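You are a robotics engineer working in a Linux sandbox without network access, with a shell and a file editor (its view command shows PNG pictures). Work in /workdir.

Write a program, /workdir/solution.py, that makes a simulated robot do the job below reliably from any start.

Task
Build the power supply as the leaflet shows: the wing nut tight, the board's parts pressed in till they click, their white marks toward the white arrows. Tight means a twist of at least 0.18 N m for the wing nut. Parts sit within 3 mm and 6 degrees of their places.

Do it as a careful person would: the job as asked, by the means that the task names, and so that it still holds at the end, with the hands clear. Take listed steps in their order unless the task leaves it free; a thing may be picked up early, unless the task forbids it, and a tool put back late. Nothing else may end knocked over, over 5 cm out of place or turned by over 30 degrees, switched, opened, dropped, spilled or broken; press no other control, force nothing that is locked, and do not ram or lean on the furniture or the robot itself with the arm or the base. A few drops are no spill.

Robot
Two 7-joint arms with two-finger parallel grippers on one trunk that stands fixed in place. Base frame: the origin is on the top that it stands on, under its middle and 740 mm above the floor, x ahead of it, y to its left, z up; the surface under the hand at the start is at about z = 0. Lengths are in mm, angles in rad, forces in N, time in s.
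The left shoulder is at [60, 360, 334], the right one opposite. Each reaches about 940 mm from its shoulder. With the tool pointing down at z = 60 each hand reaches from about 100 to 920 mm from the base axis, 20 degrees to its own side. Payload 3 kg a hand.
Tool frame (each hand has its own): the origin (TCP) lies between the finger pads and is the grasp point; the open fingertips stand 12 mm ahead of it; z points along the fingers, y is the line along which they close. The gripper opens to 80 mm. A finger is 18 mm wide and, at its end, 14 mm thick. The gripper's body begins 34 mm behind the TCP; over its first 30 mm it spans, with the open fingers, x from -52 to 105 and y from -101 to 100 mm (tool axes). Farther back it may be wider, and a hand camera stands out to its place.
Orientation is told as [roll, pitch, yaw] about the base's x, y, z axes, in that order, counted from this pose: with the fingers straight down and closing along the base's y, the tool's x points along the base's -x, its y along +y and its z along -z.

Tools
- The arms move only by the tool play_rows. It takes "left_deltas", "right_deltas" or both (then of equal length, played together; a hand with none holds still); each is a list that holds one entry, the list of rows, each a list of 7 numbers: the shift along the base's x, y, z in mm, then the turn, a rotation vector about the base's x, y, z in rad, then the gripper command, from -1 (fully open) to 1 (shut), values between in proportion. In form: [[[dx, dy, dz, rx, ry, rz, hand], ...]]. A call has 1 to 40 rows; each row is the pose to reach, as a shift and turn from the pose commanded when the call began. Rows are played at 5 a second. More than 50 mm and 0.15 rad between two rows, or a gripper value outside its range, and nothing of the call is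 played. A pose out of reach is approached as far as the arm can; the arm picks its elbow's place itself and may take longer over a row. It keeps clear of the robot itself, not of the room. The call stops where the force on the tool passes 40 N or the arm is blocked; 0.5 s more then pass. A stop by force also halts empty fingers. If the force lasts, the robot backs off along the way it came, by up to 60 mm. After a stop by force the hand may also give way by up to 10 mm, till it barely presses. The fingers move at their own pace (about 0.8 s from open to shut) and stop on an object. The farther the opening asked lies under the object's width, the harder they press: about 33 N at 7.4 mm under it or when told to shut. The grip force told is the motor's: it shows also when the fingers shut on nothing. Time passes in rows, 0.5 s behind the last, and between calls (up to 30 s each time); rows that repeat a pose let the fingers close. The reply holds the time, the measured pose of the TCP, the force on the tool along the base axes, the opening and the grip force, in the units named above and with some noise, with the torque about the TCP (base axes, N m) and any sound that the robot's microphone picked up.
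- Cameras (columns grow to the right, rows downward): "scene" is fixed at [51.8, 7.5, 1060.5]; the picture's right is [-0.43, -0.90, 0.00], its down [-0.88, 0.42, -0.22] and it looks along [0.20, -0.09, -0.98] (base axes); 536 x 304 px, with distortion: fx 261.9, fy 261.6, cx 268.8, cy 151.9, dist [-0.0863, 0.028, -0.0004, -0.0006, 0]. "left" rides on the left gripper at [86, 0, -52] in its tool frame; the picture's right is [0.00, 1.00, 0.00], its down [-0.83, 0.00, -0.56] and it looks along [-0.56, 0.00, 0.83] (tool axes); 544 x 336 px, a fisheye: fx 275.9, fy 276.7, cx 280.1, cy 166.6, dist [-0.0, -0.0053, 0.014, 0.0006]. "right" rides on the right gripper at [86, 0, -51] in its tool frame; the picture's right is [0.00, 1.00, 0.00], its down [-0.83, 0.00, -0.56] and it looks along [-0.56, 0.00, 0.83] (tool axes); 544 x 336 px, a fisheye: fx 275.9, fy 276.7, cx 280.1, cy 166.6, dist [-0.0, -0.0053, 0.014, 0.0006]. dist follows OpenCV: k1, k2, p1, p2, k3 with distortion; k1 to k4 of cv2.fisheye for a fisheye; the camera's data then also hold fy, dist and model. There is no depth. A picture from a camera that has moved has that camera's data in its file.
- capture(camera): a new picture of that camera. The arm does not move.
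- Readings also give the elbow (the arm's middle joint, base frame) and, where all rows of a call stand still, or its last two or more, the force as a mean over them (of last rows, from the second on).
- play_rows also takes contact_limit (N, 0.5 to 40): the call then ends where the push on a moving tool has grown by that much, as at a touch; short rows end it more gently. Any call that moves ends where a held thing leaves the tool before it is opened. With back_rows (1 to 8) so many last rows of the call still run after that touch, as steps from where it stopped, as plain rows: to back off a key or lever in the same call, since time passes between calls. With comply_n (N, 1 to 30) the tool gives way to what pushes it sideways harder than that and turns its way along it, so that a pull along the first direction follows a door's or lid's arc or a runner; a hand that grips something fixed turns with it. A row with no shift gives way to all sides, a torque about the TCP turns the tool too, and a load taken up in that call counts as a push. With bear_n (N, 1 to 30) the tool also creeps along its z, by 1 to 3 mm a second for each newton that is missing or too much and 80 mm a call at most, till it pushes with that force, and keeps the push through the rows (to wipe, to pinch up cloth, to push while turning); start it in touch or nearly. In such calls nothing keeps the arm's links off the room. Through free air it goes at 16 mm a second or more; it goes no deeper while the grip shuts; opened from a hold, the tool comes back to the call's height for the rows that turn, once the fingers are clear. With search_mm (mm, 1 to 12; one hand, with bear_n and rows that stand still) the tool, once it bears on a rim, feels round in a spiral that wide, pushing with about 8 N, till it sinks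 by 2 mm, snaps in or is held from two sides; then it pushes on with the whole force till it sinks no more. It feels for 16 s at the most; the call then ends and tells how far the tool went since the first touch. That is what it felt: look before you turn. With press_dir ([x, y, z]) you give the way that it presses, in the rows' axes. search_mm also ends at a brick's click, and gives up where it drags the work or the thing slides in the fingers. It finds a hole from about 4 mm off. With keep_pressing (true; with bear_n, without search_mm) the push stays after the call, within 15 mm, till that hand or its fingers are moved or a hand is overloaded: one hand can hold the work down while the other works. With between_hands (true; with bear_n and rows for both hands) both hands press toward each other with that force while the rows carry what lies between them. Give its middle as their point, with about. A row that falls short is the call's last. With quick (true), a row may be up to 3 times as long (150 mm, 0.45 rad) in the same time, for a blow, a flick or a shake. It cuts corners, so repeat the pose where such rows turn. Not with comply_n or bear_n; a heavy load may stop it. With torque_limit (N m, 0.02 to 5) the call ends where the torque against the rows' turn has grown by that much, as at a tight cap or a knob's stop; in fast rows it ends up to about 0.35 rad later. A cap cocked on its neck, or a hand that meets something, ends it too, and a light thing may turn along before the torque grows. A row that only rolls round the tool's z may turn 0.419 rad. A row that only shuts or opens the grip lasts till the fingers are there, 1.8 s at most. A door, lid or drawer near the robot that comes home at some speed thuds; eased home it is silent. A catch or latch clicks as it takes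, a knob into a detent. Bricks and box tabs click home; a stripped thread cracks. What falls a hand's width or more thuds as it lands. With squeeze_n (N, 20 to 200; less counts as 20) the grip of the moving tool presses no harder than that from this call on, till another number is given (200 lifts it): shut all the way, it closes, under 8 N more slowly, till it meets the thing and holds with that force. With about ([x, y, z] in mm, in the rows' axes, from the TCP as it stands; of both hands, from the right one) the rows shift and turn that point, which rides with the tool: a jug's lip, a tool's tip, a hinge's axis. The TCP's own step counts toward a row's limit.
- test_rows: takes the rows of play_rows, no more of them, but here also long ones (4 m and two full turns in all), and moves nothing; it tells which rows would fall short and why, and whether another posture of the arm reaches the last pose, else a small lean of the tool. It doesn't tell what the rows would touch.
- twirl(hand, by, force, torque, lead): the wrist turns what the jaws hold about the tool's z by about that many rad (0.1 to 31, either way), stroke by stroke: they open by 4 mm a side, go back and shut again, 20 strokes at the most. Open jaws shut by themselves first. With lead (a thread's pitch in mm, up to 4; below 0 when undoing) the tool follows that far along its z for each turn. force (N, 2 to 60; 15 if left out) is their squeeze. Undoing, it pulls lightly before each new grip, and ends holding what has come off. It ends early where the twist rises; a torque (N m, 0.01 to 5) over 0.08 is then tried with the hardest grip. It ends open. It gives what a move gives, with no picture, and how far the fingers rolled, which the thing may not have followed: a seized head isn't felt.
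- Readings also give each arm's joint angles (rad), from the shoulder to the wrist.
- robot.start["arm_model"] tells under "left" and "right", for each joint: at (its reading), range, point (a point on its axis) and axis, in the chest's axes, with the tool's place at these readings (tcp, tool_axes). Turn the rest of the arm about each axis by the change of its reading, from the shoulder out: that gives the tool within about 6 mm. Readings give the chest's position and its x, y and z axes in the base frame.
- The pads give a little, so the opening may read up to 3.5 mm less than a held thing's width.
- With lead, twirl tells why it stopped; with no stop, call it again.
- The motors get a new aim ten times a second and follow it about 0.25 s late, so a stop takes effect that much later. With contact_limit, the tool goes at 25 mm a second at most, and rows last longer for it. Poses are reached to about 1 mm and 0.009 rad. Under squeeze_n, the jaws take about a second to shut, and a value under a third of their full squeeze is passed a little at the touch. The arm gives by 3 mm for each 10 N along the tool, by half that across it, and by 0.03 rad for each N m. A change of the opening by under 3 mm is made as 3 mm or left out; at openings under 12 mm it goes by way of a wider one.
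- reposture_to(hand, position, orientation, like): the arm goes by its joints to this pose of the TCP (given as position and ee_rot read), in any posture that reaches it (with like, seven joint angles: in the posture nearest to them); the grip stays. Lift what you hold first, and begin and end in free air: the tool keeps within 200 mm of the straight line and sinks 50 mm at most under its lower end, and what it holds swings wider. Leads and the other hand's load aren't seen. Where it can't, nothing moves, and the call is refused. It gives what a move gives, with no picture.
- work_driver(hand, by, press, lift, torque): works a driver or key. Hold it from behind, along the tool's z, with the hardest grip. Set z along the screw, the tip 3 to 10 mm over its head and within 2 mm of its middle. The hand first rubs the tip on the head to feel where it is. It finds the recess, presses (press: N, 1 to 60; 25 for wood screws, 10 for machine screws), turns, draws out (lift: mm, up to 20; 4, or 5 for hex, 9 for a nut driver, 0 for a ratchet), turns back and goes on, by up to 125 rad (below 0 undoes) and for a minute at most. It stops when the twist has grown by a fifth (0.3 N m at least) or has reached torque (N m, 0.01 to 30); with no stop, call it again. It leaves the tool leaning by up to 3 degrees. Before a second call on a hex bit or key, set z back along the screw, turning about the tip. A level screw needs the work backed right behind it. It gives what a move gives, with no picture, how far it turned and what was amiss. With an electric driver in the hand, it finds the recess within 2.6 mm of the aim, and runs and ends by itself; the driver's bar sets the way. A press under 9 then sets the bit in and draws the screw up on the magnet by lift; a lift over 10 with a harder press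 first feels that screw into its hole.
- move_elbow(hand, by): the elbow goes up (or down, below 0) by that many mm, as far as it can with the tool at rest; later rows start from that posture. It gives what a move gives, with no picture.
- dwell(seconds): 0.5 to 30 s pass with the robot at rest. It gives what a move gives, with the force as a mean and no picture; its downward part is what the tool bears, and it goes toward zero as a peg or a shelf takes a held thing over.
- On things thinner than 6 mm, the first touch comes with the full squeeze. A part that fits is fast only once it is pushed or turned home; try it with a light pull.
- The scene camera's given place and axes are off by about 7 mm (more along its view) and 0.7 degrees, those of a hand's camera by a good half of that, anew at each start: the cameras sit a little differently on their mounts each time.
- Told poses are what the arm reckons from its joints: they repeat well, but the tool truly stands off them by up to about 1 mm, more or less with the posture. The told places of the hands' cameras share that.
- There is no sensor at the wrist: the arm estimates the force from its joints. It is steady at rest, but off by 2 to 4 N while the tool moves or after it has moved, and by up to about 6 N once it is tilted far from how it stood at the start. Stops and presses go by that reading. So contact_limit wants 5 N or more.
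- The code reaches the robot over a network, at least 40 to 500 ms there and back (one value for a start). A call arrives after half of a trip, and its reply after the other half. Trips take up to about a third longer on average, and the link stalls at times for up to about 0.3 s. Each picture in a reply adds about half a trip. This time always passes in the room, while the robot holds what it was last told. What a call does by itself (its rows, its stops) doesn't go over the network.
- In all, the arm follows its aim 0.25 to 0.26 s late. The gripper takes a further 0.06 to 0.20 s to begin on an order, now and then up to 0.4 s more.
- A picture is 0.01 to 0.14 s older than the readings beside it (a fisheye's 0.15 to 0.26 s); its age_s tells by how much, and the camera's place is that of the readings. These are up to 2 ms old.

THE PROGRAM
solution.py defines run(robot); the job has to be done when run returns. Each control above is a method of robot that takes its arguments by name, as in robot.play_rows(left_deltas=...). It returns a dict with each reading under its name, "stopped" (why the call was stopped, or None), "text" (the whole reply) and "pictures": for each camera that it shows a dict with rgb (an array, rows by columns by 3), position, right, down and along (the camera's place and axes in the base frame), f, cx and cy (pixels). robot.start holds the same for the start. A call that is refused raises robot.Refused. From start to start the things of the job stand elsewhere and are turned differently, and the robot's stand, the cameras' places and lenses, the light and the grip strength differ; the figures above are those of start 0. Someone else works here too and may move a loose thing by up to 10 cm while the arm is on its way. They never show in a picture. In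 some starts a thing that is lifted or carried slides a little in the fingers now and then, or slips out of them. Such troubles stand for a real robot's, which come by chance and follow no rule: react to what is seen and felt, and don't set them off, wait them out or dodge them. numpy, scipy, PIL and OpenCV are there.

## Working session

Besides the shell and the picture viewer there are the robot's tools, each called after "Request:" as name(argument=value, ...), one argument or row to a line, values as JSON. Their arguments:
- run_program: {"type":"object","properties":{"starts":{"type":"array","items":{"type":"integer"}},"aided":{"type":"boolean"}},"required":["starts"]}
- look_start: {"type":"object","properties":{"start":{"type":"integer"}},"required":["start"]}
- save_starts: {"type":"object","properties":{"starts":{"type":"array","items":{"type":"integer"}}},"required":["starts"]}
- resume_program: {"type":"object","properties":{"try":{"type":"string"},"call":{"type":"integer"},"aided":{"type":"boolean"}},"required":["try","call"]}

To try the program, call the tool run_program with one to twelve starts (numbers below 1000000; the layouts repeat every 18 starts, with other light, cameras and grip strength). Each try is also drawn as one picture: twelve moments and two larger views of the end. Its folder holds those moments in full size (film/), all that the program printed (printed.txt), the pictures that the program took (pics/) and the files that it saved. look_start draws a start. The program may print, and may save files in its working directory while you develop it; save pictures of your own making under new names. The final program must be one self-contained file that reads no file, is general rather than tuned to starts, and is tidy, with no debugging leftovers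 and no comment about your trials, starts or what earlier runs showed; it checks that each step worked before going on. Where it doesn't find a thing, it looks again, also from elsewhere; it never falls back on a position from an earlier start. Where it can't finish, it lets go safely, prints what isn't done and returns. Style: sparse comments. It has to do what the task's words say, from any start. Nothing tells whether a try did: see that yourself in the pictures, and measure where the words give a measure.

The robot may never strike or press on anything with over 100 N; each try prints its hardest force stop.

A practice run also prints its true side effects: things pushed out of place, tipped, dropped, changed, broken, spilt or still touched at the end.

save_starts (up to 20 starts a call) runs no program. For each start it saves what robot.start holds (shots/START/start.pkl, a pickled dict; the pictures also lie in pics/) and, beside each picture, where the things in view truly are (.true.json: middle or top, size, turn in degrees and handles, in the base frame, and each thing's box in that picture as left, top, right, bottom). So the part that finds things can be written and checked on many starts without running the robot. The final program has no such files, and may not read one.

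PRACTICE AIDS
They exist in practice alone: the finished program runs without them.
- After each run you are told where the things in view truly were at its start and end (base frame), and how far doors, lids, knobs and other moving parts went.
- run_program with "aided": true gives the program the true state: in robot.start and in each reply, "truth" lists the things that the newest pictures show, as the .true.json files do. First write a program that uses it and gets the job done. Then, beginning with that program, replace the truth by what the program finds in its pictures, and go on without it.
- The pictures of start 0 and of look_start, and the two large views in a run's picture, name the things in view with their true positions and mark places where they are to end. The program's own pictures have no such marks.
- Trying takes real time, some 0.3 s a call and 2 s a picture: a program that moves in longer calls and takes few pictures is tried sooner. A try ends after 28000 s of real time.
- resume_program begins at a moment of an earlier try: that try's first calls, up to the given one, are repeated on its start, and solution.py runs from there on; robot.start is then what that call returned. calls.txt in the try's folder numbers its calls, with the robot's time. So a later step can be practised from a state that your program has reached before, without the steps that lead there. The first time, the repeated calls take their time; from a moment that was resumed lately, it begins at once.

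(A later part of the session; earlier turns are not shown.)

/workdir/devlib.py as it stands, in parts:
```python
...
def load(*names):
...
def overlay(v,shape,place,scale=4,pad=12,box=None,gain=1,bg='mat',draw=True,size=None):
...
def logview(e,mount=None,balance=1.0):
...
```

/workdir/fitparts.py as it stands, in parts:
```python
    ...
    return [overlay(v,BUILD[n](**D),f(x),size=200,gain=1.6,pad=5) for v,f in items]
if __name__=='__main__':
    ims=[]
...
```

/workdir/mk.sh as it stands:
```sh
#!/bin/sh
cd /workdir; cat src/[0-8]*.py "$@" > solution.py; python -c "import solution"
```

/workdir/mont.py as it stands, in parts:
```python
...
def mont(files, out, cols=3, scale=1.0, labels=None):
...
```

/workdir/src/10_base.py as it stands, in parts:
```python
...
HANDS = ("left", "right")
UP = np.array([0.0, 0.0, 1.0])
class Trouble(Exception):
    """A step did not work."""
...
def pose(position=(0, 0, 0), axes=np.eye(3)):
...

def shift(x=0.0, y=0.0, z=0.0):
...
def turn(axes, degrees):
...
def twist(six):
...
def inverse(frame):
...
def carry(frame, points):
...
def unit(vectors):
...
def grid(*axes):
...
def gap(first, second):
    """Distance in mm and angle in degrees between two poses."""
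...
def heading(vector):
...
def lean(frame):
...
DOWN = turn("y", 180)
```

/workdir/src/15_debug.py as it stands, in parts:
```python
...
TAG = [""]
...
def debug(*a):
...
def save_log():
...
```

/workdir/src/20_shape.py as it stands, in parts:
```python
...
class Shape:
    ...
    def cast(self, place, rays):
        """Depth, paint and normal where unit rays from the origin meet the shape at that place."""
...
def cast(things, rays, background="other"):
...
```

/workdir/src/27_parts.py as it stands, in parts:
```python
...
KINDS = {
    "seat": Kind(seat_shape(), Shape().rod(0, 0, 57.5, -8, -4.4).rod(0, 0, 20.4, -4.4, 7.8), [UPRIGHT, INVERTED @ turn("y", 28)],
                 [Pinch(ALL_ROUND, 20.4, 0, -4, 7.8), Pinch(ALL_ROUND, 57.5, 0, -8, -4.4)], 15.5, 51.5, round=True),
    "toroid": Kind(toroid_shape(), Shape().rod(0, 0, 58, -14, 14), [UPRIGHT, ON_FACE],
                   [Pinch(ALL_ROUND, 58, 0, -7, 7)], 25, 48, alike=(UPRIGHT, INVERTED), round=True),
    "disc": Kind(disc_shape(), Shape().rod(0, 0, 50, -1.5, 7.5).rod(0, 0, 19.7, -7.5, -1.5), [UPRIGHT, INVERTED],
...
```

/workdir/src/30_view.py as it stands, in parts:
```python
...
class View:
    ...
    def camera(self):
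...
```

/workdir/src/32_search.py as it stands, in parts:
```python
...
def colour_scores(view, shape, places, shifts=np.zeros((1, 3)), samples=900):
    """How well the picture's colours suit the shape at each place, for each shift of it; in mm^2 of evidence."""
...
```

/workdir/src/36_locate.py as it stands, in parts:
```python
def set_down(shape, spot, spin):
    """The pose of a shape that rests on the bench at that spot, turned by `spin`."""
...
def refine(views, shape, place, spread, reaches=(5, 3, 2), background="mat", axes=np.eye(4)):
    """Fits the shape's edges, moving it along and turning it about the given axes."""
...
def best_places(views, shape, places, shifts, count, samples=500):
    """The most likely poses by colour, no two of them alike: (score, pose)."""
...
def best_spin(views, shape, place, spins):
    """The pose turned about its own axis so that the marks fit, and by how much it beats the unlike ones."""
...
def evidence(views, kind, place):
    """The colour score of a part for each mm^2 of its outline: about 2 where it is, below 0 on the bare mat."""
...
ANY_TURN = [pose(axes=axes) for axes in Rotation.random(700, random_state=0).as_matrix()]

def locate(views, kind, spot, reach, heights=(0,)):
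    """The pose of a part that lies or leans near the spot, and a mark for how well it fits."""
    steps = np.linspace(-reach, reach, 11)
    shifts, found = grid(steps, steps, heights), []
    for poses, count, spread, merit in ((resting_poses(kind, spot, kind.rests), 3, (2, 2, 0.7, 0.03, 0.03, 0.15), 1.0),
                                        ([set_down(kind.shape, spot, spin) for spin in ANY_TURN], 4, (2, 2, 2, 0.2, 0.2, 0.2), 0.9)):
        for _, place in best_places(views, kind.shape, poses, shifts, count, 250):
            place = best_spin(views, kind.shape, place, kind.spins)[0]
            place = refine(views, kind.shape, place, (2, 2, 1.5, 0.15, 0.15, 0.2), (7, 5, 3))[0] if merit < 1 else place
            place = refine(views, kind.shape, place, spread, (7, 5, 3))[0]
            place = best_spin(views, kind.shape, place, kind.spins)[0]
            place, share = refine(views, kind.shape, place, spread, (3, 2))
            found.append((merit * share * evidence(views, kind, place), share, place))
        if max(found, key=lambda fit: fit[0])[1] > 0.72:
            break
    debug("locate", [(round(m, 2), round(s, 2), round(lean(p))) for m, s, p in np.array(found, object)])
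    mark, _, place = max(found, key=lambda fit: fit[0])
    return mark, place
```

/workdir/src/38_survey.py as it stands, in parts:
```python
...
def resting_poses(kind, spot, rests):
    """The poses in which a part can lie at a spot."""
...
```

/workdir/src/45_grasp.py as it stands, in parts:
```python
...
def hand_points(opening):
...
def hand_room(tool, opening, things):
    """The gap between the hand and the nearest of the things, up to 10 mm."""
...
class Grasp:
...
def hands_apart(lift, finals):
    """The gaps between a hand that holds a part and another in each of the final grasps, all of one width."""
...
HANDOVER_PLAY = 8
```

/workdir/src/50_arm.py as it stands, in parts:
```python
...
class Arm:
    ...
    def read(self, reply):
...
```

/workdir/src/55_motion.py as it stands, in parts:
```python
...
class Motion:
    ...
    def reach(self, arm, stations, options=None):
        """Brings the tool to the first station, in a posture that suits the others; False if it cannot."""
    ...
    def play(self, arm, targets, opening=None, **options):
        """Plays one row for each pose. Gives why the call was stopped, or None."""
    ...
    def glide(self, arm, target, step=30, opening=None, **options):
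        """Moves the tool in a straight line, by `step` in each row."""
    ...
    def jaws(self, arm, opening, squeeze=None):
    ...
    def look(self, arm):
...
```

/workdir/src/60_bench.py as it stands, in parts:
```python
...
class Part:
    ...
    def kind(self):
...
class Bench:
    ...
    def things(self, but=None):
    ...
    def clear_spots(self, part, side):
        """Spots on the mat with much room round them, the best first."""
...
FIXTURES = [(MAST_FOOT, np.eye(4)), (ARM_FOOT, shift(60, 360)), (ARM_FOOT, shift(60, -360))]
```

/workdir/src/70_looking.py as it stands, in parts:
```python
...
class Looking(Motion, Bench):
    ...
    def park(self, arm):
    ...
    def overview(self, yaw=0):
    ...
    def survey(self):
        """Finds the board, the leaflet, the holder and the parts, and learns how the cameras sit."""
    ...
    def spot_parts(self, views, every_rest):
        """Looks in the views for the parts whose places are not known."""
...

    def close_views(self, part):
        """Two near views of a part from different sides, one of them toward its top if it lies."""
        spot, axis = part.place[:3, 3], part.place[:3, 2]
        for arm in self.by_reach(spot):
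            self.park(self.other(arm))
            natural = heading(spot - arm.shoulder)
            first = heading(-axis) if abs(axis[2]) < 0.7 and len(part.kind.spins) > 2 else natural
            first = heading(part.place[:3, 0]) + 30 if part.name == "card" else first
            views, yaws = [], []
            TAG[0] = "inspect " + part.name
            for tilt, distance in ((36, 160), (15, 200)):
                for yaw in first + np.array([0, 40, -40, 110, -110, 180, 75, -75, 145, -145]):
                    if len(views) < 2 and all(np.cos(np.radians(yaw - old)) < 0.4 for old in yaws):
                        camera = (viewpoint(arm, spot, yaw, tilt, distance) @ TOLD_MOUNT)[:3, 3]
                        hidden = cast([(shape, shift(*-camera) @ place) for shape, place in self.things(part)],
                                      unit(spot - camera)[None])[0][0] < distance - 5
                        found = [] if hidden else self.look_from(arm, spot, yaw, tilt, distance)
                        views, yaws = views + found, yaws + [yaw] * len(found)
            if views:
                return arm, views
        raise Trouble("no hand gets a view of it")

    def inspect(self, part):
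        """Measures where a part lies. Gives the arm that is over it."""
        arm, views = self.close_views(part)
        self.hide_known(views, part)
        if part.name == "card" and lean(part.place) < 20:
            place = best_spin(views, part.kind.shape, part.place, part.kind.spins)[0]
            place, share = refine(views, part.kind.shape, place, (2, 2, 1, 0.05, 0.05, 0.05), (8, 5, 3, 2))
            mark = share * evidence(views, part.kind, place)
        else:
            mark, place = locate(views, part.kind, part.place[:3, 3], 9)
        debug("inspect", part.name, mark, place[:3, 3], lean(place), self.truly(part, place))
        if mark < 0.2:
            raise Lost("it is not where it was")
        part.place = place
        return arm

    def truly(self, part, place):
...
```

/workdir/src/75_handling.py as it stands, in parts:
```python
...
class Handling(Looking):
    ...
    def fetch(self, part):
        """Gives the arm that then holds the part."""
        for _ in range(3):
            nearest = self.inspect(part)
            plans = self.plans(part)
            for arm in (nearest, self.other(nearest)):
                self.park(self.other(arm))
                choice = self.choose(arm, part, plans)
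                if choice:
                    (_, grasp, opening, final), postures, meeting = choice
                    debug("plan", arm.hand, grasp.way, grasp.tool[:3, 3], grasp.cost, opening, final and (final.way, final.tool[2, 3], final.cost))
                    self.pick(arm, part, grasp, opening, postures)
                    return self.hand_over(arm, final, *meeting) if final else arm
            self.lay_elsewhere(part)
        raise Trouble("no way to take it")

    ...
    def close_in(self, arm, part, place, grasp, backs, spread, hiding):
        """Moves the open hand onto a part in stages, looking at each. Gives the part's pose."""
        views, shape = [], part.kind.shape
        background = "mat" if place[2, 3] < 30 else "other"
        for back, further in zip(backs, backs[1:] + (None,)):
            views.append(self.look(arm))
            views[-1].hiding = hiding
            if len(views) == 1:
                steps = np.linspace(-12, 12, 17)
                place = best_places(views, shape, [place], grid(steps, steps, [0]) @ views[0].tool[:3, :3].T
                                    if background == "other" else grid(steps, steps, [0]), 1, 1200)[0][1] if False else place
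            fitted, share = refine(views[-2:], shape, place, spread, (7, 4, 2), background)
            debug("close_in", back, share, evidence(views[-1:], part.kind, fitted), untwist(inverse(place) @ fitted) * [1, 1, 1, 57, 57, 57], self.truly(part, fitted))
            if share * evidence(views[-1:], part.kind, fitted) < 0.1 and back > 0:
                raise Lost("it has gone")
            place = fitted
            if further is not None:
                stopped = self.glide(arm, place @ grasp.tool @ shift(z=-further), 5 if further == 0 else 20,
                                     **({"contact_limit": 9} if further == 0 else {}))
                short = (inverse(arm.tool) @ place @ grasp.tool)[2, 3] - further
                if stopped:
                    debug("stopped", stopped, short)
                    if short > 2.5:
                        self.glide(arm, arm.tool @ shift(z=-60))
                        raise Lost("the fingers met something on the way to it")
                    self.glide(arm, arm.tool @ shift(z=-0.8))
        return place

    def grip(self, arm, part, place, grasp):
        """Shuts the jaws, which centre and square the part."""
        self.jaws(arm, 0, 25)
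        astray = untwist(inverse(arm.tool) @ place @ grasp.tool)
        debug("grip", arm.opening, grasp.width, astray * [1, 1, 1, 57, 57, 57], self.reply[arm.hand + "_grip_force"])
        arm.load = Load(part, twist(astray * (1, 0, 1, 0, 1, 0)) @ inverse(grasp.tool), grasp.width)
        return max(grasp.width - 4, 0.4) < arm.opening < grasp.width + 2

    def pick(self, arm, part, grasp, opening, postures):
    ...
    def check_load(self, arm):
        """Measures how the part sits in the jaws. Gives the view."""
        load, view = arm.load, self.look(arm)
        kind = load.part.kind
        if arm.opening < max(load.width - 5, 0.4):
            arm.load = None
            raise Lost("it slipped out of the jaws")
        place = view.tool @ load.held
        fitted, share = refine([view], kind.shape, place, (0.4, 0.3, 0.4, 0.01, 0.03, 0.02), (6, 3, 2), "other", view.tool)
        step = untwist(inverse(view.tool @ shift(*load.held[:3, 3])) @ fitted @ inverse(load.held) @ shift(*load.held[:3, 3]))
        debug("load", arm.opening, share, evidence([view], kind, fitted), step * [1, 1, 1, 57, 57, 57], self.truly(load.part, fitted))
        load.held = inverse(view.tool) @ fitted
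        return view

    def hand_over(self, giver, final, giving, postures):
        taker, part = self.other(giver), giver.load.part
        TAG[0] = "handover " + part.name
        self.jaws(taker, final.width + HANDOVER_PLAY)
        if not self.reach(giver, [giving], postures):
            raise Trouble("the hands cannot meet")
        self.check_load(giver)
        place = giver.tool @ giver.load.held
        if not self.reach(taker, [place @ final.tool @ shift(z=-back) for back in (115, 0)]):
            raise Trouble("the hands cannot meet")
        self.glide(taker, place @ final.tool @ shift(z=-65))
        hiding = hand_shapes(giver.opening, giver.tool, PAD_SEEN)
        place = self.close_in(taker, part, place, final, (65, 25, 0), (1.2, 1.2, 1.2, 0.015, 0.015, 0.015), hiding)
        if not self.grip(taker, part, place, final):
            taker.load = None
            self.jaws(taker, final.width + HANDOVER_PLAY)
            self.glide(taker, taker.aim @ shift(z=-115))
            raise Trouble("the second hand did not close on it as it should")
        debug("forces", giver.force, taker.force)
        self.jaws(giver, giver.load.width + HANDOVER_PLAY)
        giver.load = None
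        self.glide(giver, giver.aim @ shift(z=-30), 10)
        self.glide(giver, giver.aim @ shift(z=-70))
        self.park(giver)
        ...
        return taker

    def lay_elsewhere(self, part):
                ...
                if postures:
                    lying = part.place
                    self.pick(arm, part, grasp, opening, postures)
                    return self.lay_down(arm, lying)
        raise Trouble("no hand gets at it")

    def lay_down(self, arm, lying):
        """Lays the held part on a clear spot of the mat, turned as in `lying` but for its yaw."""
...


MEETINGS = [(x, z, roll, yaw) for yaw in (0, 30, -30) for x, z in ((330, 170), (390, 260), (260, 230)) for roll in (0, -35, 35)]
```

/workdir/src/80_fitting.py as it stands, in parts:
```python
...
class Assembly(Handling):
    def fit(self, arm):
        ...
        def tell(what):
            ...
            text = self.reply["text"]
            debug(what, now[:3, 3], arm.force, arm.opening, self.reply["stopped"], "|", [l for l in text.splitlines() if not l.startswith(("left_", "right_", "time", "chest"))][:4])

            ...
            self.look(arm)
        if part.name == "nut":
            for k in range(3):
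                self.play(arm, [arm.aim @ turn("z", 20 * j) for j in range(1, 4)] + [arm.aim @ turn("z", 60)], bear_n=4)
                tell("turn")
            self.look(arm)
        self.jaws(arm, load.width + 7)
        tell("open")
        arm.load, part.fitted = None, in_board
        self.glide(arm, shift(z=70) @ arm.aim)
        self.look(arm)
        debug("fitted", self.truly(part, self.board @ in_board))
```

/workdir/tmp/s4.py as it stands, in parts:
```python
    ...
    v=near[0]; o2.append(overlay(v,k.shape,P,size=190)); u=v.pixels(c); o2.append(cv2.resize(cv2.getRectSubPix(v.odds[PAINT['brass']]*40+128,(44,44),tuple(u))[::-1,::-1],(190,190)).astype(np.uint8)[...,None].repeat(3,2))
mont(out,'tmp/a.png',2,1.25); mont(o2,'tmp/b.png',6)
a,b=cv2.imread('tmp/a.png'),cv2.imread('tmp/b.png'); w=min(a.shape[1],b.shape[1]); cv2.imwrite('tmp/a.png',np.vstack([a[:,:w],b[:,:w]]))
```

```bash
cd /workdir; wc -l src/*; sed -n '/surveyed/,$p' runs/013_start6/dbg.txt | cut -c1-330
```

```text
   70 src/10_base.py
   12 src/15_debug.py
  113 src/20_shape.py
   75 src/25_models.py
  137 src/27_parts.py
  156 src/30_view.py
   57 src/32_search.py
   28 src/34_calib.py
   65 src/36_locate.py
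  156 src/38_survey.py
  103 src/45_grasp.py
  102 src/50_arm.py
  215 src/55_motion.py
  149 src/60_bench.py
  172 src/70_looking.py
  207 src/75_handling.py
   52 src/80_fitting.py
 1869 total
  . surveyed 42.01 83.9 []
  . == seat 42 83.9
  . locate [(3.72, 0.95, 1), (1.83, 0.49, 145), (1.62, 0.5, 148)]
  . inspect seat 3.72 [323.   279.62   9.28] 0.56 [-1.   -0.38  1.28]
  . choice 2.0 0.57 1.12 0
  . plan right (0, 60, 0) [-0.  -0.  10.5] 2.0 33.4 None
  . close_in 75 0.85 1.93 [-0.16 -0.22 -0.47 -0.58  0.32  0.13] [-1.17 -0.59  0.81]
  . close_in 28 0.66 1.21 [ 0.34 -0.12  0.39 -0.4  -0.58  0.39] [-0.83 -0.72  1.19]
  . close_in 0 0.71 0.18 [ 0.75  0.39 -0.27  0.16  0.01  0.11] [-0.08 -0.35  0.92]
  . grip 20.0 20.4 [-1.03 -0.27 -0.02  0.06  0.08 -0.32] 22.0
  . load 20.0 0.84 0.18 [-0.47  0.05  0.58  0.03 -0.22 -0.02] [0.07 0.71 0.33]
  . load 20.0 0.87 0.34 [-0.32 -0.    0.37 -0.08  0.   -0.42] [ 0.87  0.14 -0.44]
  . board 0.9 [ 0.9  -0.76  0.38 -0.06 -0.01  0.08]
  . load 20.0 0.86 0.44 [ 0.03 -0.01 -0.08 -0.03 -0.1  -0.33] [ 1.35  0.12 -0.16]
  . board 0.82 [-0.13  0.07 -0.34  0.03 -0.01 -0.11]
  . touch [-0.13  0.2   0.6 ] [ 0.3 -0.4 -0.3] 20.0 stopped in row 30 (right hand): the force on the tool changed by as much as was asked; the commanded pose now lies on the row's line, as far along as the tool got | ["right joints allow a turn about the tool's z of: [1.571, -5.411]", 'head pan, tilt: [-0.473, 1.045]', "stopped 
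  . open [-0.13  0.2   0.6 ] [ 0.2  0.  -1.1] 26.9 None | ["right joints allow a turn about the tool's z of: [1.571, -5.411]", 'head pan, tilt: [-0.473, 1.045]']
  . fitted [ 0.76 -0.3  -0.65]
  . == toroid 64 132.2
  . locate [(1.87, 0.83, 0), (0.14, 0.25, 93), (0.14, 0.25, 87)]
  . inspect toroid 1.87 [467.81 116.92  13.19] 0.47 [-0.19 -0.08 -0.81]
  . choice 0.09 0.46 0.82 0
  . plan left (0, 330, 0) [-0.   0.   3.5] 0.09 71 None
  . close_in 75 0.82 2.28 [ 0.48  1.18 -0.52  0.34 -0.16 -0.14] [ 0.26  1.11 -1.34]
  . close_in 28 0.67 1.85 [-0.36  0.    1.09  0.5  -0.01 -0.89] [-0.1   1.11 -0.26]
  . close_in 0 0.66 1.49 [-0.12 -0.22  0.22  0.05 -0.04 -0.93] [-0.22  0.89 -0.04]
  . grip 58.0 58 [ 0.01 -0.05 -0.16 -0.09  0.13  0.77] 20.9
  . load 58.0 0.78 1.57 [-0.46  0.2   0.14 -0.03 -0.59  0.25] [-0.1  -0.03 -0.18]
  . load 58.0 0.78 1.62 [ 0.12  0.01 -0.02 -0.14  0.12 -0.66] [-0.4  -0.09  0.34]
  . board 0.91 [-0.53  0.28 -0.33  0.01 -0.   -0.04]
  . load 58.0 0.78 1.61 [ 0.26 -0.06 -0.2   0.32  0.01 -0.24] [-0.34  0.54  0.04]
  . board 0.85 [-0.41  0.17  0.07  0.12  0.03 -0.08]
  . touch [ 0.03 -0.29  1.8 ] [ 0.8 -2.2 -4. ] 58.0 stopped in row 27 (left hand): the force on the tool changed by as much as was asked; the commanded pose now lies on the row's line, as far along as the tool got | ["left joints allow a turn about the tool's z of: [5.411, -2.094]", 'head pan, tilt: [-0.473, 1.045]', "stopped in
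  . open [-0.02 -0.38  1.8 ] [ 1.  -2.3 -1.2] 64.9 None | ["left joints allow a turn about the tool's z of: [5.411, -2.094]", 'head pan, tilt: [-0.473, 1.045]']
  . fitted [-0.93  0.1  -1.16]
  . == disc 86 178.5
  . locate [(2.84, 0.92, 175), (2.7, 0.88, 2)]
  . inspect disc 2.84 [280.53 155.3   10.02] 174.52 [-0.47  0.3   2.02]
  . choice 4.57 0.32 1.94 4.18
  . choice 4.57 0.32 1.85 4.19
  . choice 4.57 0.37 1.93 4.18
  . plan right (0, 60, 180) [ 0.   0.  -4.5] 1.41 63 ((0, 330, 0), 12.0, 3.1577818123331953)
  . close_in 75 0.53 0.08 [-0.82 -1.67 -0.59  0.22  0.07 -0.35] [-1.36  1.99  2.44]
  . TROUBLE disc it has gone
  . == capacitor 103 205.9
  . locate [(1.39, 0.78, 91), (0.98, 0.68, 88), (0.1, 0.21, 3)]
  . inspect capacitor 1.39 [ 436.1  -535.45   12.53] 91.16 [ 0.1  -0.45 -0.47]
  . choice 0.09 0.33 0.3 1.75
  . plan right (0, -89, 110) [  0.04  -2.35 -15.86] 0.09 37 ((0, -89, 0), 14.5, 0.0)
  . close_in 75 0.76 1.93 [ 0.7  -0.15  0.54 -0.06 -1.74  0.08] [-0.78 -0.33 -0.31]
  . close_in 28 0.77 1.97 [-0.19 -0.05 -0.28  0.36  0.03  0.13] [-0.45 -0.26 -0.26]
  . close_in 0 0.67 1.92 [-0.51 -0.43 -0.03  0.57  1.13  0.48] [-0.06 -0.6   0.17]
  . grip 24.2 24 [ 0.6  -1.44 -0.42  0.02  0.4   1.38] 20.0
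  . load 23.5 0.36 0.62 [ 0.2  -0.37  0.25  0.42 -3.78 -0.9 ] [-1.67 -2.2  15.  ]
  . load 23.5 0.44 0.38 [ 0.96 -0.22  0.37  0.19 -2.9  -0.07] [ 8.16 -5.54 11.6 ]
  . close_in 65 0.38 0.13 [-1.2   2.05 -0.88 -0.15 -0.49  0.22] [ 4.94 -5.36 11.43]
  . TROUBLE capacitor it has gone
```

```bash
cd /workdir; cat > show.py <<'E'
import sys; sys.path.insert(0,'/workdir')
from devlib import *
def crop(e,size=300,span=75,draw=True):
    v=logview(e,balance=e['balance']); hi=HANDS.index(e['hand']); name=e['tag'].split()[-1]; P=None
    for k in (hi,1-hi):
        if P is None and e['load'][k]: name=e['load'][k][0]; P=(v.tool if k==hi else e['tools'][k][0])@e['load'][k][1]
    if P is None:
        C=[p if p is not None else e['board']@f for n,p,f in e['parts'] if n==name and (p is not None or f is not None)]
        axis=lambda P:-unit(carry(inverse(v.camera),P[:3,3]))[2]
        P=min(C,key=axis) if C else v.tool
    S=inverse(v.camera)@P
    box=grid(*[[-span/2,span/2]]*2,[0])@S[:3,:3]
    return overlay(v,KINDS[name].shape,S,pad=0,box=box,size=size,draw=draw,gain=1.2)
if __name__=='__main__':
    L=pickle.load(open(f'runs/{sys.argv[1]}/log.pkl','rb')); pat=sys.argv[2].split(',')
    span=float(sys.argv[3]) if len(sys.argv)>3 else 75
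    I=[i for i,e in enumerate(L) if any(p in e['tag'] or p==str(i) for p in pat)]
    if span==0: mont([cv2.rotate(L[i]['pic']['rgb'][...,::-1],cv2.ROTATE_180) for i in I],'tmp/a.png',2 if len(I)<9 else 3,1 if len(I)<9 else .75,labels=[f"{i} {L[i]['tag']}" for i in I])
    else: mont([crop(L[i],280,span) for i in I],'tmp/a.png',4,labels=[f"{i} {L[i]['tag']} {L[i]['hand'][0]}" for i in I])
E
python show.py 013_start6 disc,capac 90
```

```text
(no output)
```

View /workdir/tmp/a.png

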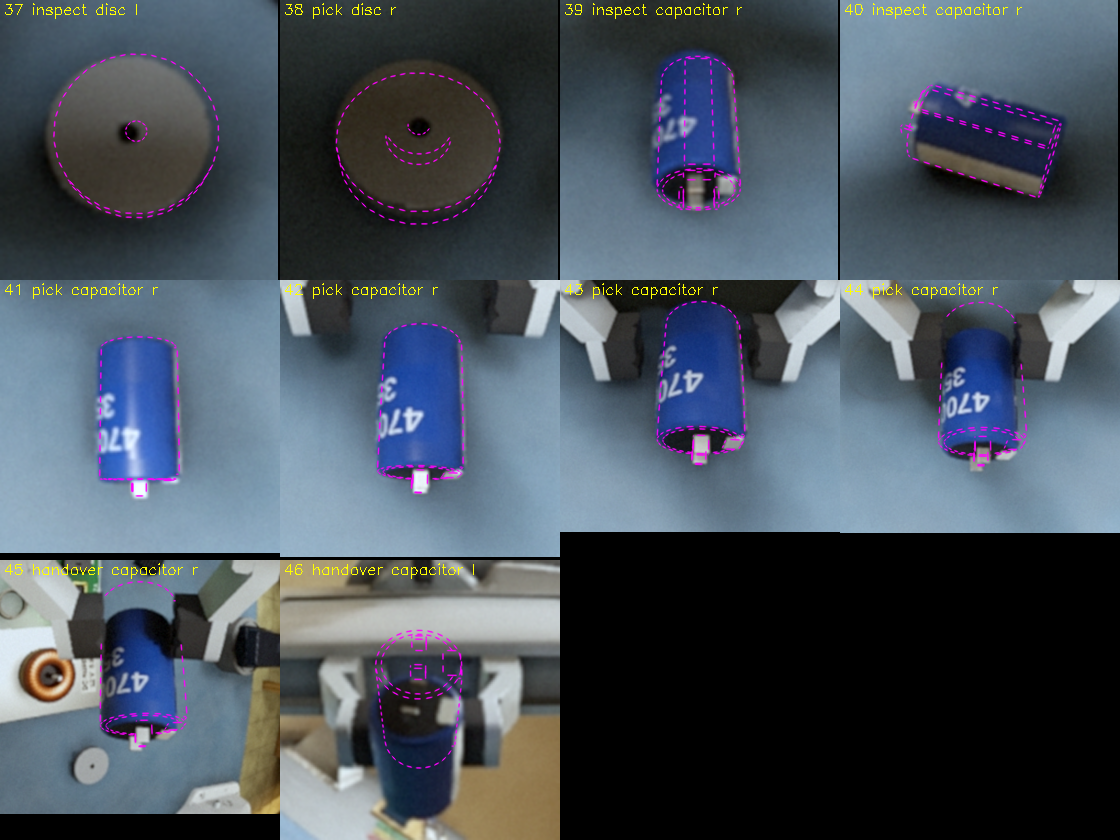

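```bash
cd /workdir; cat >> src/36_locate.py <<'E'


def relocate_held(view, kind, place):
    """The pose of a part that may have slid or swung between the pads, and the share of its edges found."""
    sight = unit(place[:3, 3] - view.camera[:3, 3])
    closing = view.tool[:3, 1]
    shifts = np.outer(np.arange(-16, 16.1, 1.0), unit(np.cross(sight, closing)))
    places = [shift(*place[:3, 3] + sight * depth) @ twist(np.r_[0, 0, 0, closing * swing]) @ pose(axes=place[:3, :3])
              for depth in np.arange(-16, 16.1, 4) for swing in np.radians(np.arange(-72, 73, 8))]
    scores = colour_scores(view, kind.shape, places, shifts, 700)
    scores /= np.array([np.sum((each[:3, 3] - view.camera[:3, 3]) ** 2) for each in places])[:, None]
    fits = []
    for k in np.argsort(-scores.max(1))[:6]:
        start = shift(*shifts[scores[k].argmax()]) @ places[k]
        fits.append(refine([view], kind.shape, start, (3, 0.3, 3, 0.01, 0.12, 0.02), (6, 4, 3, 2), "other", view.tool))
    return max(fits, key=lambda fit: fit[1])
E
cat > tmp/h1.py <<'E'
import sys; sys.path.insert(0,'/workdir')
from devlib import *
import time
L=pickle.load(open('runs/013_start6/log.pkl','rb')); k=KINDS['capacitor']; out=[]
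for i in (44,45):
    e=L[i]; v=logview(e,balance=e['balance']); P=v.tool@e['load'][1][1]
    t=time.time(); Q,sh=relocate_held(v,k,P); print(time.time()-t,sh,evidence([v],k,Q),(inverse(v.tool)@P)[:3,2:].T,(inverse(v.tool)@Q)[:3,2:].T,Q[:3,3],[t['centre'] for t in e['truth'] if 'capac' in t['name']])
    out.append(overlay(v,k.shape,inverse(v.camera)@Q,size=500,pad=30))
mont(out,'tmp/a.png',2)
E
python tmp/h1.py
```

```text
0.2718791961669922 0.7204370081807369 1.8664332826184855 [[ 0.94 -0.    0.34]
 [14.74  0.    7.11]] [[ 0.94  0.01  0.33]
 [ 8.35 -0.05 20.11]] [ 446.51 -523.56   80.78] [[475.0, -100.0, 13.0], [447.0, -523.0, 80.0]]
0.2859196662902832 0.6726116414938449 1.365314923881407 [[ 0.92 -0.02  0.4 ]
 [14.94 -0.37  7.36]] [[ 0.94 -0.01  0.34]
 [ 7.66 -0.22 20.7 ]] [382.25   7.34 249.81] [[475.0, -100.0, 13.0], [382.0, 7.0, 250.0]]
```

View /workdir/tmp/a.png

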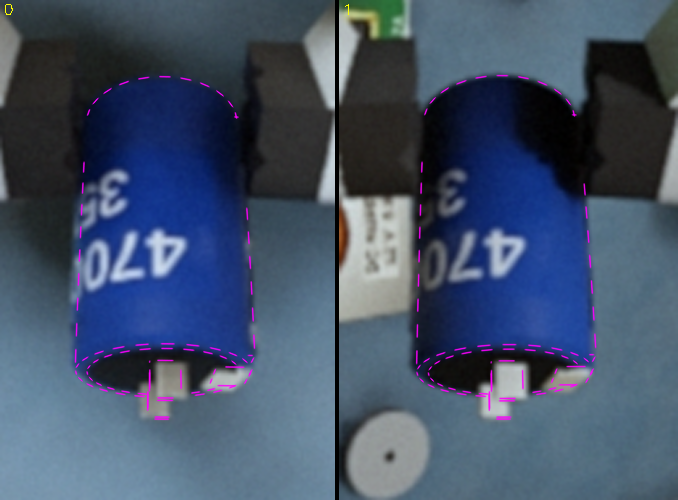

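```bash
cd /workdir; python - <<'E'
s=open('src/36_locate.py').read()
a=s.index('def locate'); b=s.index('def relocate_held')
s=s[:a]+'''def settle(views, kind, place, flat):
    """Fits a part on the bench, flat on it or leaning anyhow."""
    axis = place[:3, 1 if kind is KINDS["fuse"] else 2]
    rolls = abs(axis[2]) < 0.5 and not kind.pinches[0].yaws
    spread = (2, 2, 0.5, 0.15 if rolls else 0.005, 0.005, 0.15) if flat else (2, 2, 2, 0.2, 0.2, 0.2)
    for reaches in ((7, 5, 3), (4, 3, 2)):
        place = best_spin(views, kind.shape, place, kind.spins)[0]
        place = set_down(kind.shape, place[:2, 3], pose(axes=place[:3, :3])) if flat else place
        place, share = refine(views, kind.shape, place, spread, reaches, axes=turn("z", heading(axis)))
    return place, share


def locate(views, kind, spot, reach, heights=(0,)):
    """The pose of a part that lies or leans near the spot, and the share of its edges found."""
    steps = np.linspace(-reach, reach, 11)
    shifts, found = grid(steps, steps, heights), []
    for poses, count, flat, merit in ((resting_poses(kind, spot, kind.rests[:1]), 2, True, 1.0),
                                      (resting_poses(kind, spot, kind.rests[1:]), 2, True, 0.88),
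                                      ([set_down(kind.shape, spot, spin) for spin in ANY_TURN], 5, False, 0.85)):
        for _, place in best_places(views, kind.shape, poses, shifts, count, 250) if poses else []:
            place, share = settle(views, kind, place, flat)
            found.append((merit * share * max(evidence(views, kind, place) + 1, 0.01) ** 0.5, share, place))
        if max(found, key=lambda fit: fit[0])[1] > 0.8:
            break
    debug("locate", [(round(m, 2), round(s, 2), round(lean(p))) for m, s, p in found])
    _, share, place = max(found, key=lambda fit: fit[0])
    return place, share


'''+s[b:]
open('src/36_locate.py','w').write(s)
s=open('src/70_looking.py').read()
s=s.replace("            mark = share * evidence(views, part.kind, place)\n","").replace("mark, place = locate","place, share = locate")
s=s.replace('debug("inspect", part.name, mark,','debug("inspect", part.name, share, evidence(views, part.kind, place),').replace("if mark < 0.2:","if share < 0.45 or evidence(views, part.kind, place) < -0.3:")
s=s.replace('''    def close_views''','''    def search(self, part):
        """Looks over the whole bench for a part that is not where it was."""
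        part.place, views = None, []
        for yaw in (0, 50, -50):
            views += self.overview(yaw)
            self.spot_parts(views, True)
            if part.place is not None:
                return
        raise Trouble("it is nowhere to be seen")

    def close_views''')
s=s.replace('''                hidden = cast([(shape, shift(*-camera) @ place) for shape, place in self.things(part)],''','''                hidden = cast([(shape, shift(*-camera) @ place) for shape, place in self.things(part)],''')
open('src/70_looking.py','w').write(s)

s=open('src/75_handling.py').read()
a=s.index("            if len(views) == 1:"); b=s.index("            fitted, share = refine(views[-2:]")
s=s[:a]+s[b:]
s=s.replace("if share * evidence(views[-1:], part.kind, fitted) < 0.1 and back > 0:","if share < 0.35 or evidence(views[-1:], part.kind, fitted) < -1:")
a=s.index("        place = view.tool @ load.held\n"); b=s.index("    def hand_over")
s=s[:a]+'''        place = view.tool @ load.held
        fitted, share = refine([view], kind.shape, place, (0.3, 0.2, 1.5, 0.01, 0.03, 0.02), (6, 3, 2), "other", view.tool)
        slid, slid_share = relocate_held(view, kind, place)
        moved = slid_share > share + 0.08
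        debug("load", arm.opening, share, slid_share, "SLID" * bool(moved), (inverse(view.tool) @ fitted - load.held)[:3, 3], gap(place, fitted)[1],
              (inverse(view.tool) @ slid - load.held)[:3, 3], gap(place, slid)[1], self.truly(load.part, slid if moved else fitted))
        load.held = inverse(view.tool) @ (slid if moved else fitted)
        return view

'''+s[b:]
s=s.replace('''        self.jaws(taker, final.width + HANDOVER_PLAY)
        if not self.reach(giver, [giving], postures):
            raise Trouble("the hands cannot meet")
        self.check_load(giver)
        place = giver.tool @ giver.load.held
''','''        self.jaws(taker, final.width + HANDOVER_PLAY)
        if not self.reach(giver, [giving], postures):
            raise Trouble("the hands cannot meet")
        self.check_load(giver)
        place = giver.tool @ giver.load.held
        if hands_apart(Grasp(inverse(giver.load.held), giver.load.width, 0, ()), [final])[0] < 1.5:
            raise Trouble("it has slid in the jaws")
''')
s=s.replace('''                    lying = part.place
                    self.pick(arm, part, grasp, opening, postures)
                    return self.lay_down(arm, lying)''','''                    self.pick(arm, part, grasp, opening, postures)
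                    return self.lay_down(arm)''')
a=s.index("    def lay_down"); b=s.index("MEETINGS = ")
s=s[:a]+'''    def lay_down(self, arm):
        """Lays the held part on a clear spot of the mat, on the side that points away from the hand."""
        part, held, opening = arm.load.part, arm.load.held, arm.load.width + 10
        TAG[0] = "lay " + part.name
        sides = np.vstack([np.eye(3), -np.eye(3)] + [unit(held[2, :3] * (1, 1, 0))] * (not part.kind.pinches[0].yaws))
        under = held[:3, :3] @ sides[np.argmax(sides @ held[2, :3])]
        level = DOWN @ pose(axes=Rotation.align_vectors([UP], [under])[0].as_matrix() @ held[:3, :3])
        for spot in self.clear_spots(part, arm.side)[:60:4]:
            for yaw in (0, 90, -90, 180):
                place = set_down(part.kind.shape, spot, turn("z", yaw) @ level)
                tool = place @ inverse(held)
                tool[2, 3] += max(0.6 - carry(tool, hand_points(opening))[:, 2].min(), 0)
                if hand_room(tool, opening, self.things(part) + FIXTURES) > 9 and self.reach(arm, [shift(z=80) @ tool, tool]):
                    self.glide(arm, shift(z=18) @ tool)
                    self.glide(arm, shift(z=0.3) @ tool, 3, contact_limit=7)
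                    self.jaws(arm, opening)
                    arm.load, part.place = None, place
                    self.glide(arm, arm.aim @ shift(z=-75))
                    return
        raise Trouble("there is no clear spot to lay it on")


'''+s[b:]
s=s.replace("self.jaws(arm, 0, 25)","self.jaws(arm, 0, 200)")
open('src/75_handling.py','w').write(s)

s=open('src/80_fitting.py').read()
s=s.replace('''self.reply["stopped"], "|", [l for l in text.splitlines() if not l.startswith(("left_", "right_", "time", "chest"))][:4])''','''arm.moment[2], "|", [l[:200] for l in text.splitlines() if not l.startswith(("left", "right", "time", "chest", "head", "truth"))][:4])''')
a=s.index('        if part.name == "nut":'); b=s.index("        self.jaws(arm, load.width + 7)")
s=s[:a]+'''        if part.name == "nut":
            sign = 1
            for k in range(5):
                self.play(arm, [arm.aim @ turn("z", 10 * j) for j in range(1, 10)] + [arm.aim @ turn("z", 90)], bear_n=5, torque_limit=0.25)
                tell("turn")
                self.play(arm, [arm.aim @ turn("z", 10 * j) for j in range(1, 10)] + [arm.aim @ turn("z", 90)], bear_n=5, torque_limit=0.25)
                tell("turn")
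                self.look(arm)
                self.jaws(arm, 46)
                self.play(arm, [arm.aim @ turn("z", -20 * j) for j in range(1, 10)] + [arm.aim @ turn("z", -180)])
                self.look(arm)
                self.jaws(arm, 0)
                tell("regrip")
'''+s[b:]
open('src/80_fitting.py','w').write(s)
E
cat > exp.py <<'E'
import traceback
def run(robot):
    t0=time.time(); c=Assembly(robot)
    try:
        c.survey(); debug('surveyed',time.time()-t0,c.reply['time'],[p.name for p in c.parts if p.place is None])
        for part in c.parts:
            debug('==',part.name,round(time.time()-t0),c.reply['time'])
            for attempt in range(3):
                try:
                    if part.place is None: c.search(part)
                    c.fit(c.fetch(part)); break
                except Trouble as e:
                    print('TROUBLE',part.name,e); debug('TROUBLE',part.name,e)
                    for a in c.arms:
                        if not a.load and a.tool[2,3]<330: c.glide(a,a.aim@shift(z=-50)); c.park(a)
                    for a in c.arms:
                        if a.load: c.lay_down(a)
                    if isinstance(e,Lost) and 'gone' not in str(e): part.place=None
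    except Exception: print(traceback.format_exc())
    finally: save_log()
    print('end',time.time()-t0,c.reply['time'])
E
./mk.sh exp.py
```

```text
(no output)
```

Request:
run_program(
  starts=[5,12,13],
  aided=true,
)

```text
start 5: the program ran to its end; ended at 3130 s after 2247 calls; force stops 0; side effects: none; picture: runs/014_start5/film.png
truly, at the start (base frame, mm): transformer seat middle [207.0, 229.0, 8.0], turned 120.0 degrees; toroid transformer middle [634.0, 255.0, 14.0], turned -22.0 degrees; clamp disc middle [421.0, 231.0, 8.0], turned 20.0 degrees; wing nut middle [348.0, 172.0, 7.0], turned 151.0 degrees; can capacitor middle [235.0, -334.0, 13.0], turned 40.0 degrees; can capacitor middle [545.0, -388.0, 13.0], turned 52.0 degrees; regulator card middle [357.0, -316.0, 35.0], turned -90.0 degrees; heat sink middle [467.0, -228.0, 11.0], turned 105.0 degrees; cartridge fuse middle [294.0, -508.0, 5.0], turned -121.0 degrees; plug-in relay middle [536.0, -451.0, 14.0], turned -32.0 degrees; pointer knob middle [293.0, -378.0, 10.0], turned 29.0 degrees; terminal plug middle [264.0, -240.0, 8.0], turned 166.0 degrees; power supply leaflet middle [662.0, -74.0, 133.0], turned -89.0 degrees; parts holder middle [360.0, -344.0, 11.0], turned -90.0 degrees; power supply chassis middle [385.0, -30.0, 30.0], turned -90.0 degrees
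truly, at the end (base frame, mm): transformer seat middle [260.0, 300.0, 8.0], turned -1.0 degrees; can capacitor middle [421.0, -48.0, 40.0], turned 58.0 degrees; can capacitor middle [421.0, 4.0, 40.0], turned -90.0 degrees; regulator card middle [420.0, -96.0, 44.0], turned -92.0 degrees; heat sink middle [421.0, -154.0, 31.0], turned -90.0 degrees; cartridge fuse middle [294.0, -508.0, 5.0], turned -121.0 degrees; plug-in relay middle [349.0, -48.0, 36.0], turned -90.0 degrees; pointer knob middle [293.0, -378.0, 10.0], turned 29.0 degrees; terminal plug middle [349.0, -154.0, 31.0], turned -91.0 degrees; power supply chassis middle [385.0, -30.0, 30.0], turned -90.0 degrees; parts holder middle [360.0, -344.0, 11.0], turned -90.0 degrees; power supply leaflet middle [662.0, -74.0, 133.0], turned -89.0 degrees
TROUBLE seat it is not where it was
TROUBLE seat the hand does not get to its socket
TROUBLE seat the hand does not get to its socket
TROUBLE nut it has slid in the jaws
TROUBLE nut the jaws did not close on it as they should
TROUBLE nut it is not where it was
TROUBLE capacitor the jaws did not close on it as they should
TROUBLE fuse no hand gets at it
TROUBLE fuse no hand gets at it
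TROUBLE fuse no hand gets at it
TROUBLE knob the hand does not get above it
TROUBLE knob the hand does not get above it
TROUBLE knob the hand does not get above it
TROUBLE plug the hand does not get above it
TROUBLE plug the hand does not get above it
end 1164.4298295974731 3129.0

start 12: the program ran to its end; ended at 1556 s after 948 calls; force stops 0; side effects: none; picture: runs/014_start12/film.png
truly, at the start (base frame, mm): transformer seat middle [470.0, 257.0, 8.0], turned 76.0 degrees; toroid transformer middle [147.0, 75.0, 14.0], turned -115.0 degrees; clamp disc middle [305.0, 338.0, 8.0], turned 49.0 degrees; wing nut middle [305.0, 224.0, 7.0], turned -91.0 degrees; can capacitor middle [405.0, -196.0, 13.0], turned 121.0 degrees; can capacitor middle [403.0, -269.0, 13.0], turned 99.0 degrees; regulator card middle [307.0, -267.0, 35.0], turned -90.0 degrees; heat sink middle [207.0, -125.0, 11.0], turned -81.0 degrees; cartridge fuse middle [251.0, -306.0, 5.0], turned -82.0 degrees; plug-in relay middle [448.0, 80.0, 14.0], turned 104.0 degrees; pointer knob middle [417.0, -381.0, 10.0], turned 138.0 degrees; terminal plug middle [446.0, -35.0, 8.0], turned 164.0 degrees; power supply leaflet middle [617.0, -26.0, 133.0], turned -92.0 degrees; power supply chassis middle [335.0, 20.0, 30.0], turned -90.0 degrees
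truly, at the end (base frame, mm): transformer seat middle [336.0, 132.0, 16.0], turned 105.0 degrees; toroid transformer middle [336.0, 132.0, 26.0], turned 158.0 degrees; clamp disc middle [335.0, 131.0, 42.0], turned -72.0 degrees; wing nut middle [520.0, -479.0, 7.0], turned 4.0 degrees; can capacitor middle [371.0, 54.0, 40.0], turned -59.0 degrees; can capacitor middle [469.0, -327.0, 12.0], turned 21.0 degrees; regulator card middle [369.0, -50.0, 41.0], turned -90.0 degrees; heat sink middle [371.0, -104.0, 31.0], turned 90.0 degrees; cartridge fuse middle [299.0, 53.0, 30.0], turned 90.0 degrees; plug-in relay middle [299.0, 2.0, 36.0], turned -90.0 degrees; pointer knob middle [299.0, -50.0, 35.0], turned -89.0 degrees; terminal plug middle [496.0, -337.0, 12.0], turned -69.0 degrees; parts holder middle [310.0, -295.0, 11.0], turned -90.0 degrees
TROUBLE nut no way to take it
TROUBLE nut no way to take it
TROUBLE nut the jaws did not close on it as they should
TROUBLE capacitor it is not where it was
TROUBLE capacitor it is nowhere to be seen
TROUBLE capacitor it is nowhere to be seen
TROUBLE plug it is not where it was
TROUBLE plug the fingers met something on the way to it
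TROUBLE plug the fingers met something on the way to it
end 757.5969326496124 1555.7

start 13: the program ran to its end; ended at 52 s after 34 calls; force stops 0; side effects: none; picture: runs/014_start13/film.png
truly, at the start (base frame, mm): transformer seat middle [237.0, 163.0, 8.0], turned 129.0 degrees; toroid transformer middle [376.0, 171.0, 14.0], turned -98.0 degrees; clamp disc middle [153.0, 58.0, 8.0], turned 165.0 degrees; wing nut middle [519.0, 315.0, 7.0], turned -152.0 degrees; can capacitor middle [344.0, -284.0, 13.0], turned 46.0 degrees; can capacitor middle [395.0, -559.0, 13.0], turned -10.0 degrees; regulator card middle [263.0, -384.0, 35.0], turned -85.0 degrees; heat sink middle [378.0, -369.0, 11.0], turned -92.0 degrees; cartridge fuse middle [446.0, -439.0, 5.0], turned 117.0 degrees; plug-in relay middle [159.0, -60.0, 14.0], turned -71.0 degrees; pointer knob middle [460.0, -337.0, 10.0], turned -156.0 degrees; terminal plug middle [245.0, -576.0, 8.0], turned 158.0 degrees; power supply leaflet middle [527.0, -35.0, 133.0], turned -88.0 degrees; power supply chassis middle [285.0, -80.0, 30.0], turned -90.0 degrees; parts holder middle [268.0, -412.0, 11.0], turned -85.0 degrees
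truly, at the end (base frame, mm): transformer seat middle [237.0, 163.0, 8.0], turned 129.0 degrees; toroid transformer middle [376.0, 171.0, 14.0], turned -98.0 degrees; clamp disc middle [153.0, 58.0, 8.0], turned 165.0 degrees; wing nut middle [519.0, 315.0, 7.0], turned -152.0 degrees; can capacitor middle [344.0, -284.0, 13.0], turned 46.0 degrees; can capacitor middle [395.0, -559.0, 13.0], turned -10.0 degrees; regulator card middle [263.0, -384.0, 35.0], turned -85.0 degrees; heat sink middle [378.0, -369.0, 11.0], turned -92.0 degrees; cartridge fuse middle [446.0, -439.0, 5.0], turned 117.0 degrees; plug-in relay middle [159.0, -60.0, 14.0], turned -71.0 degrees; pointer knob middle [460.0, -337.0, 10.0], turned -156.0 degrees; terminal plug middle [245.0, -576.0, 8.0], turned 158.0 degrees; power supply chassis middle [285.0, -80.0, 30.0], turned -90.0 degrees; power supply leaflet middle [527.0, -35.0, 133.0], turned -88.0 degrees; parts holder middle [268.0, -412.0, 11.0], turned -85.0 degrees
Traceback (most recent call last):
  File "solution.py", line 1920, in run
    c.survey(); debug('surveyed',time.time()-t0,c.reply['time'],[p.name for p in c.parts if p.place is None])
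    ~~~~~~~~^^
  File "solution.py", line 1544, in survey
    self.calibrate(arm)
    ~~~~~~~~~~~~~~^^^^^
  File "solution.py", line 1561, in calibrate
    raise Trouble("the board is not seen well enough")
<run_path>.Trouble: the board is not seen well enough

end 21.131467580795288 51.5
```

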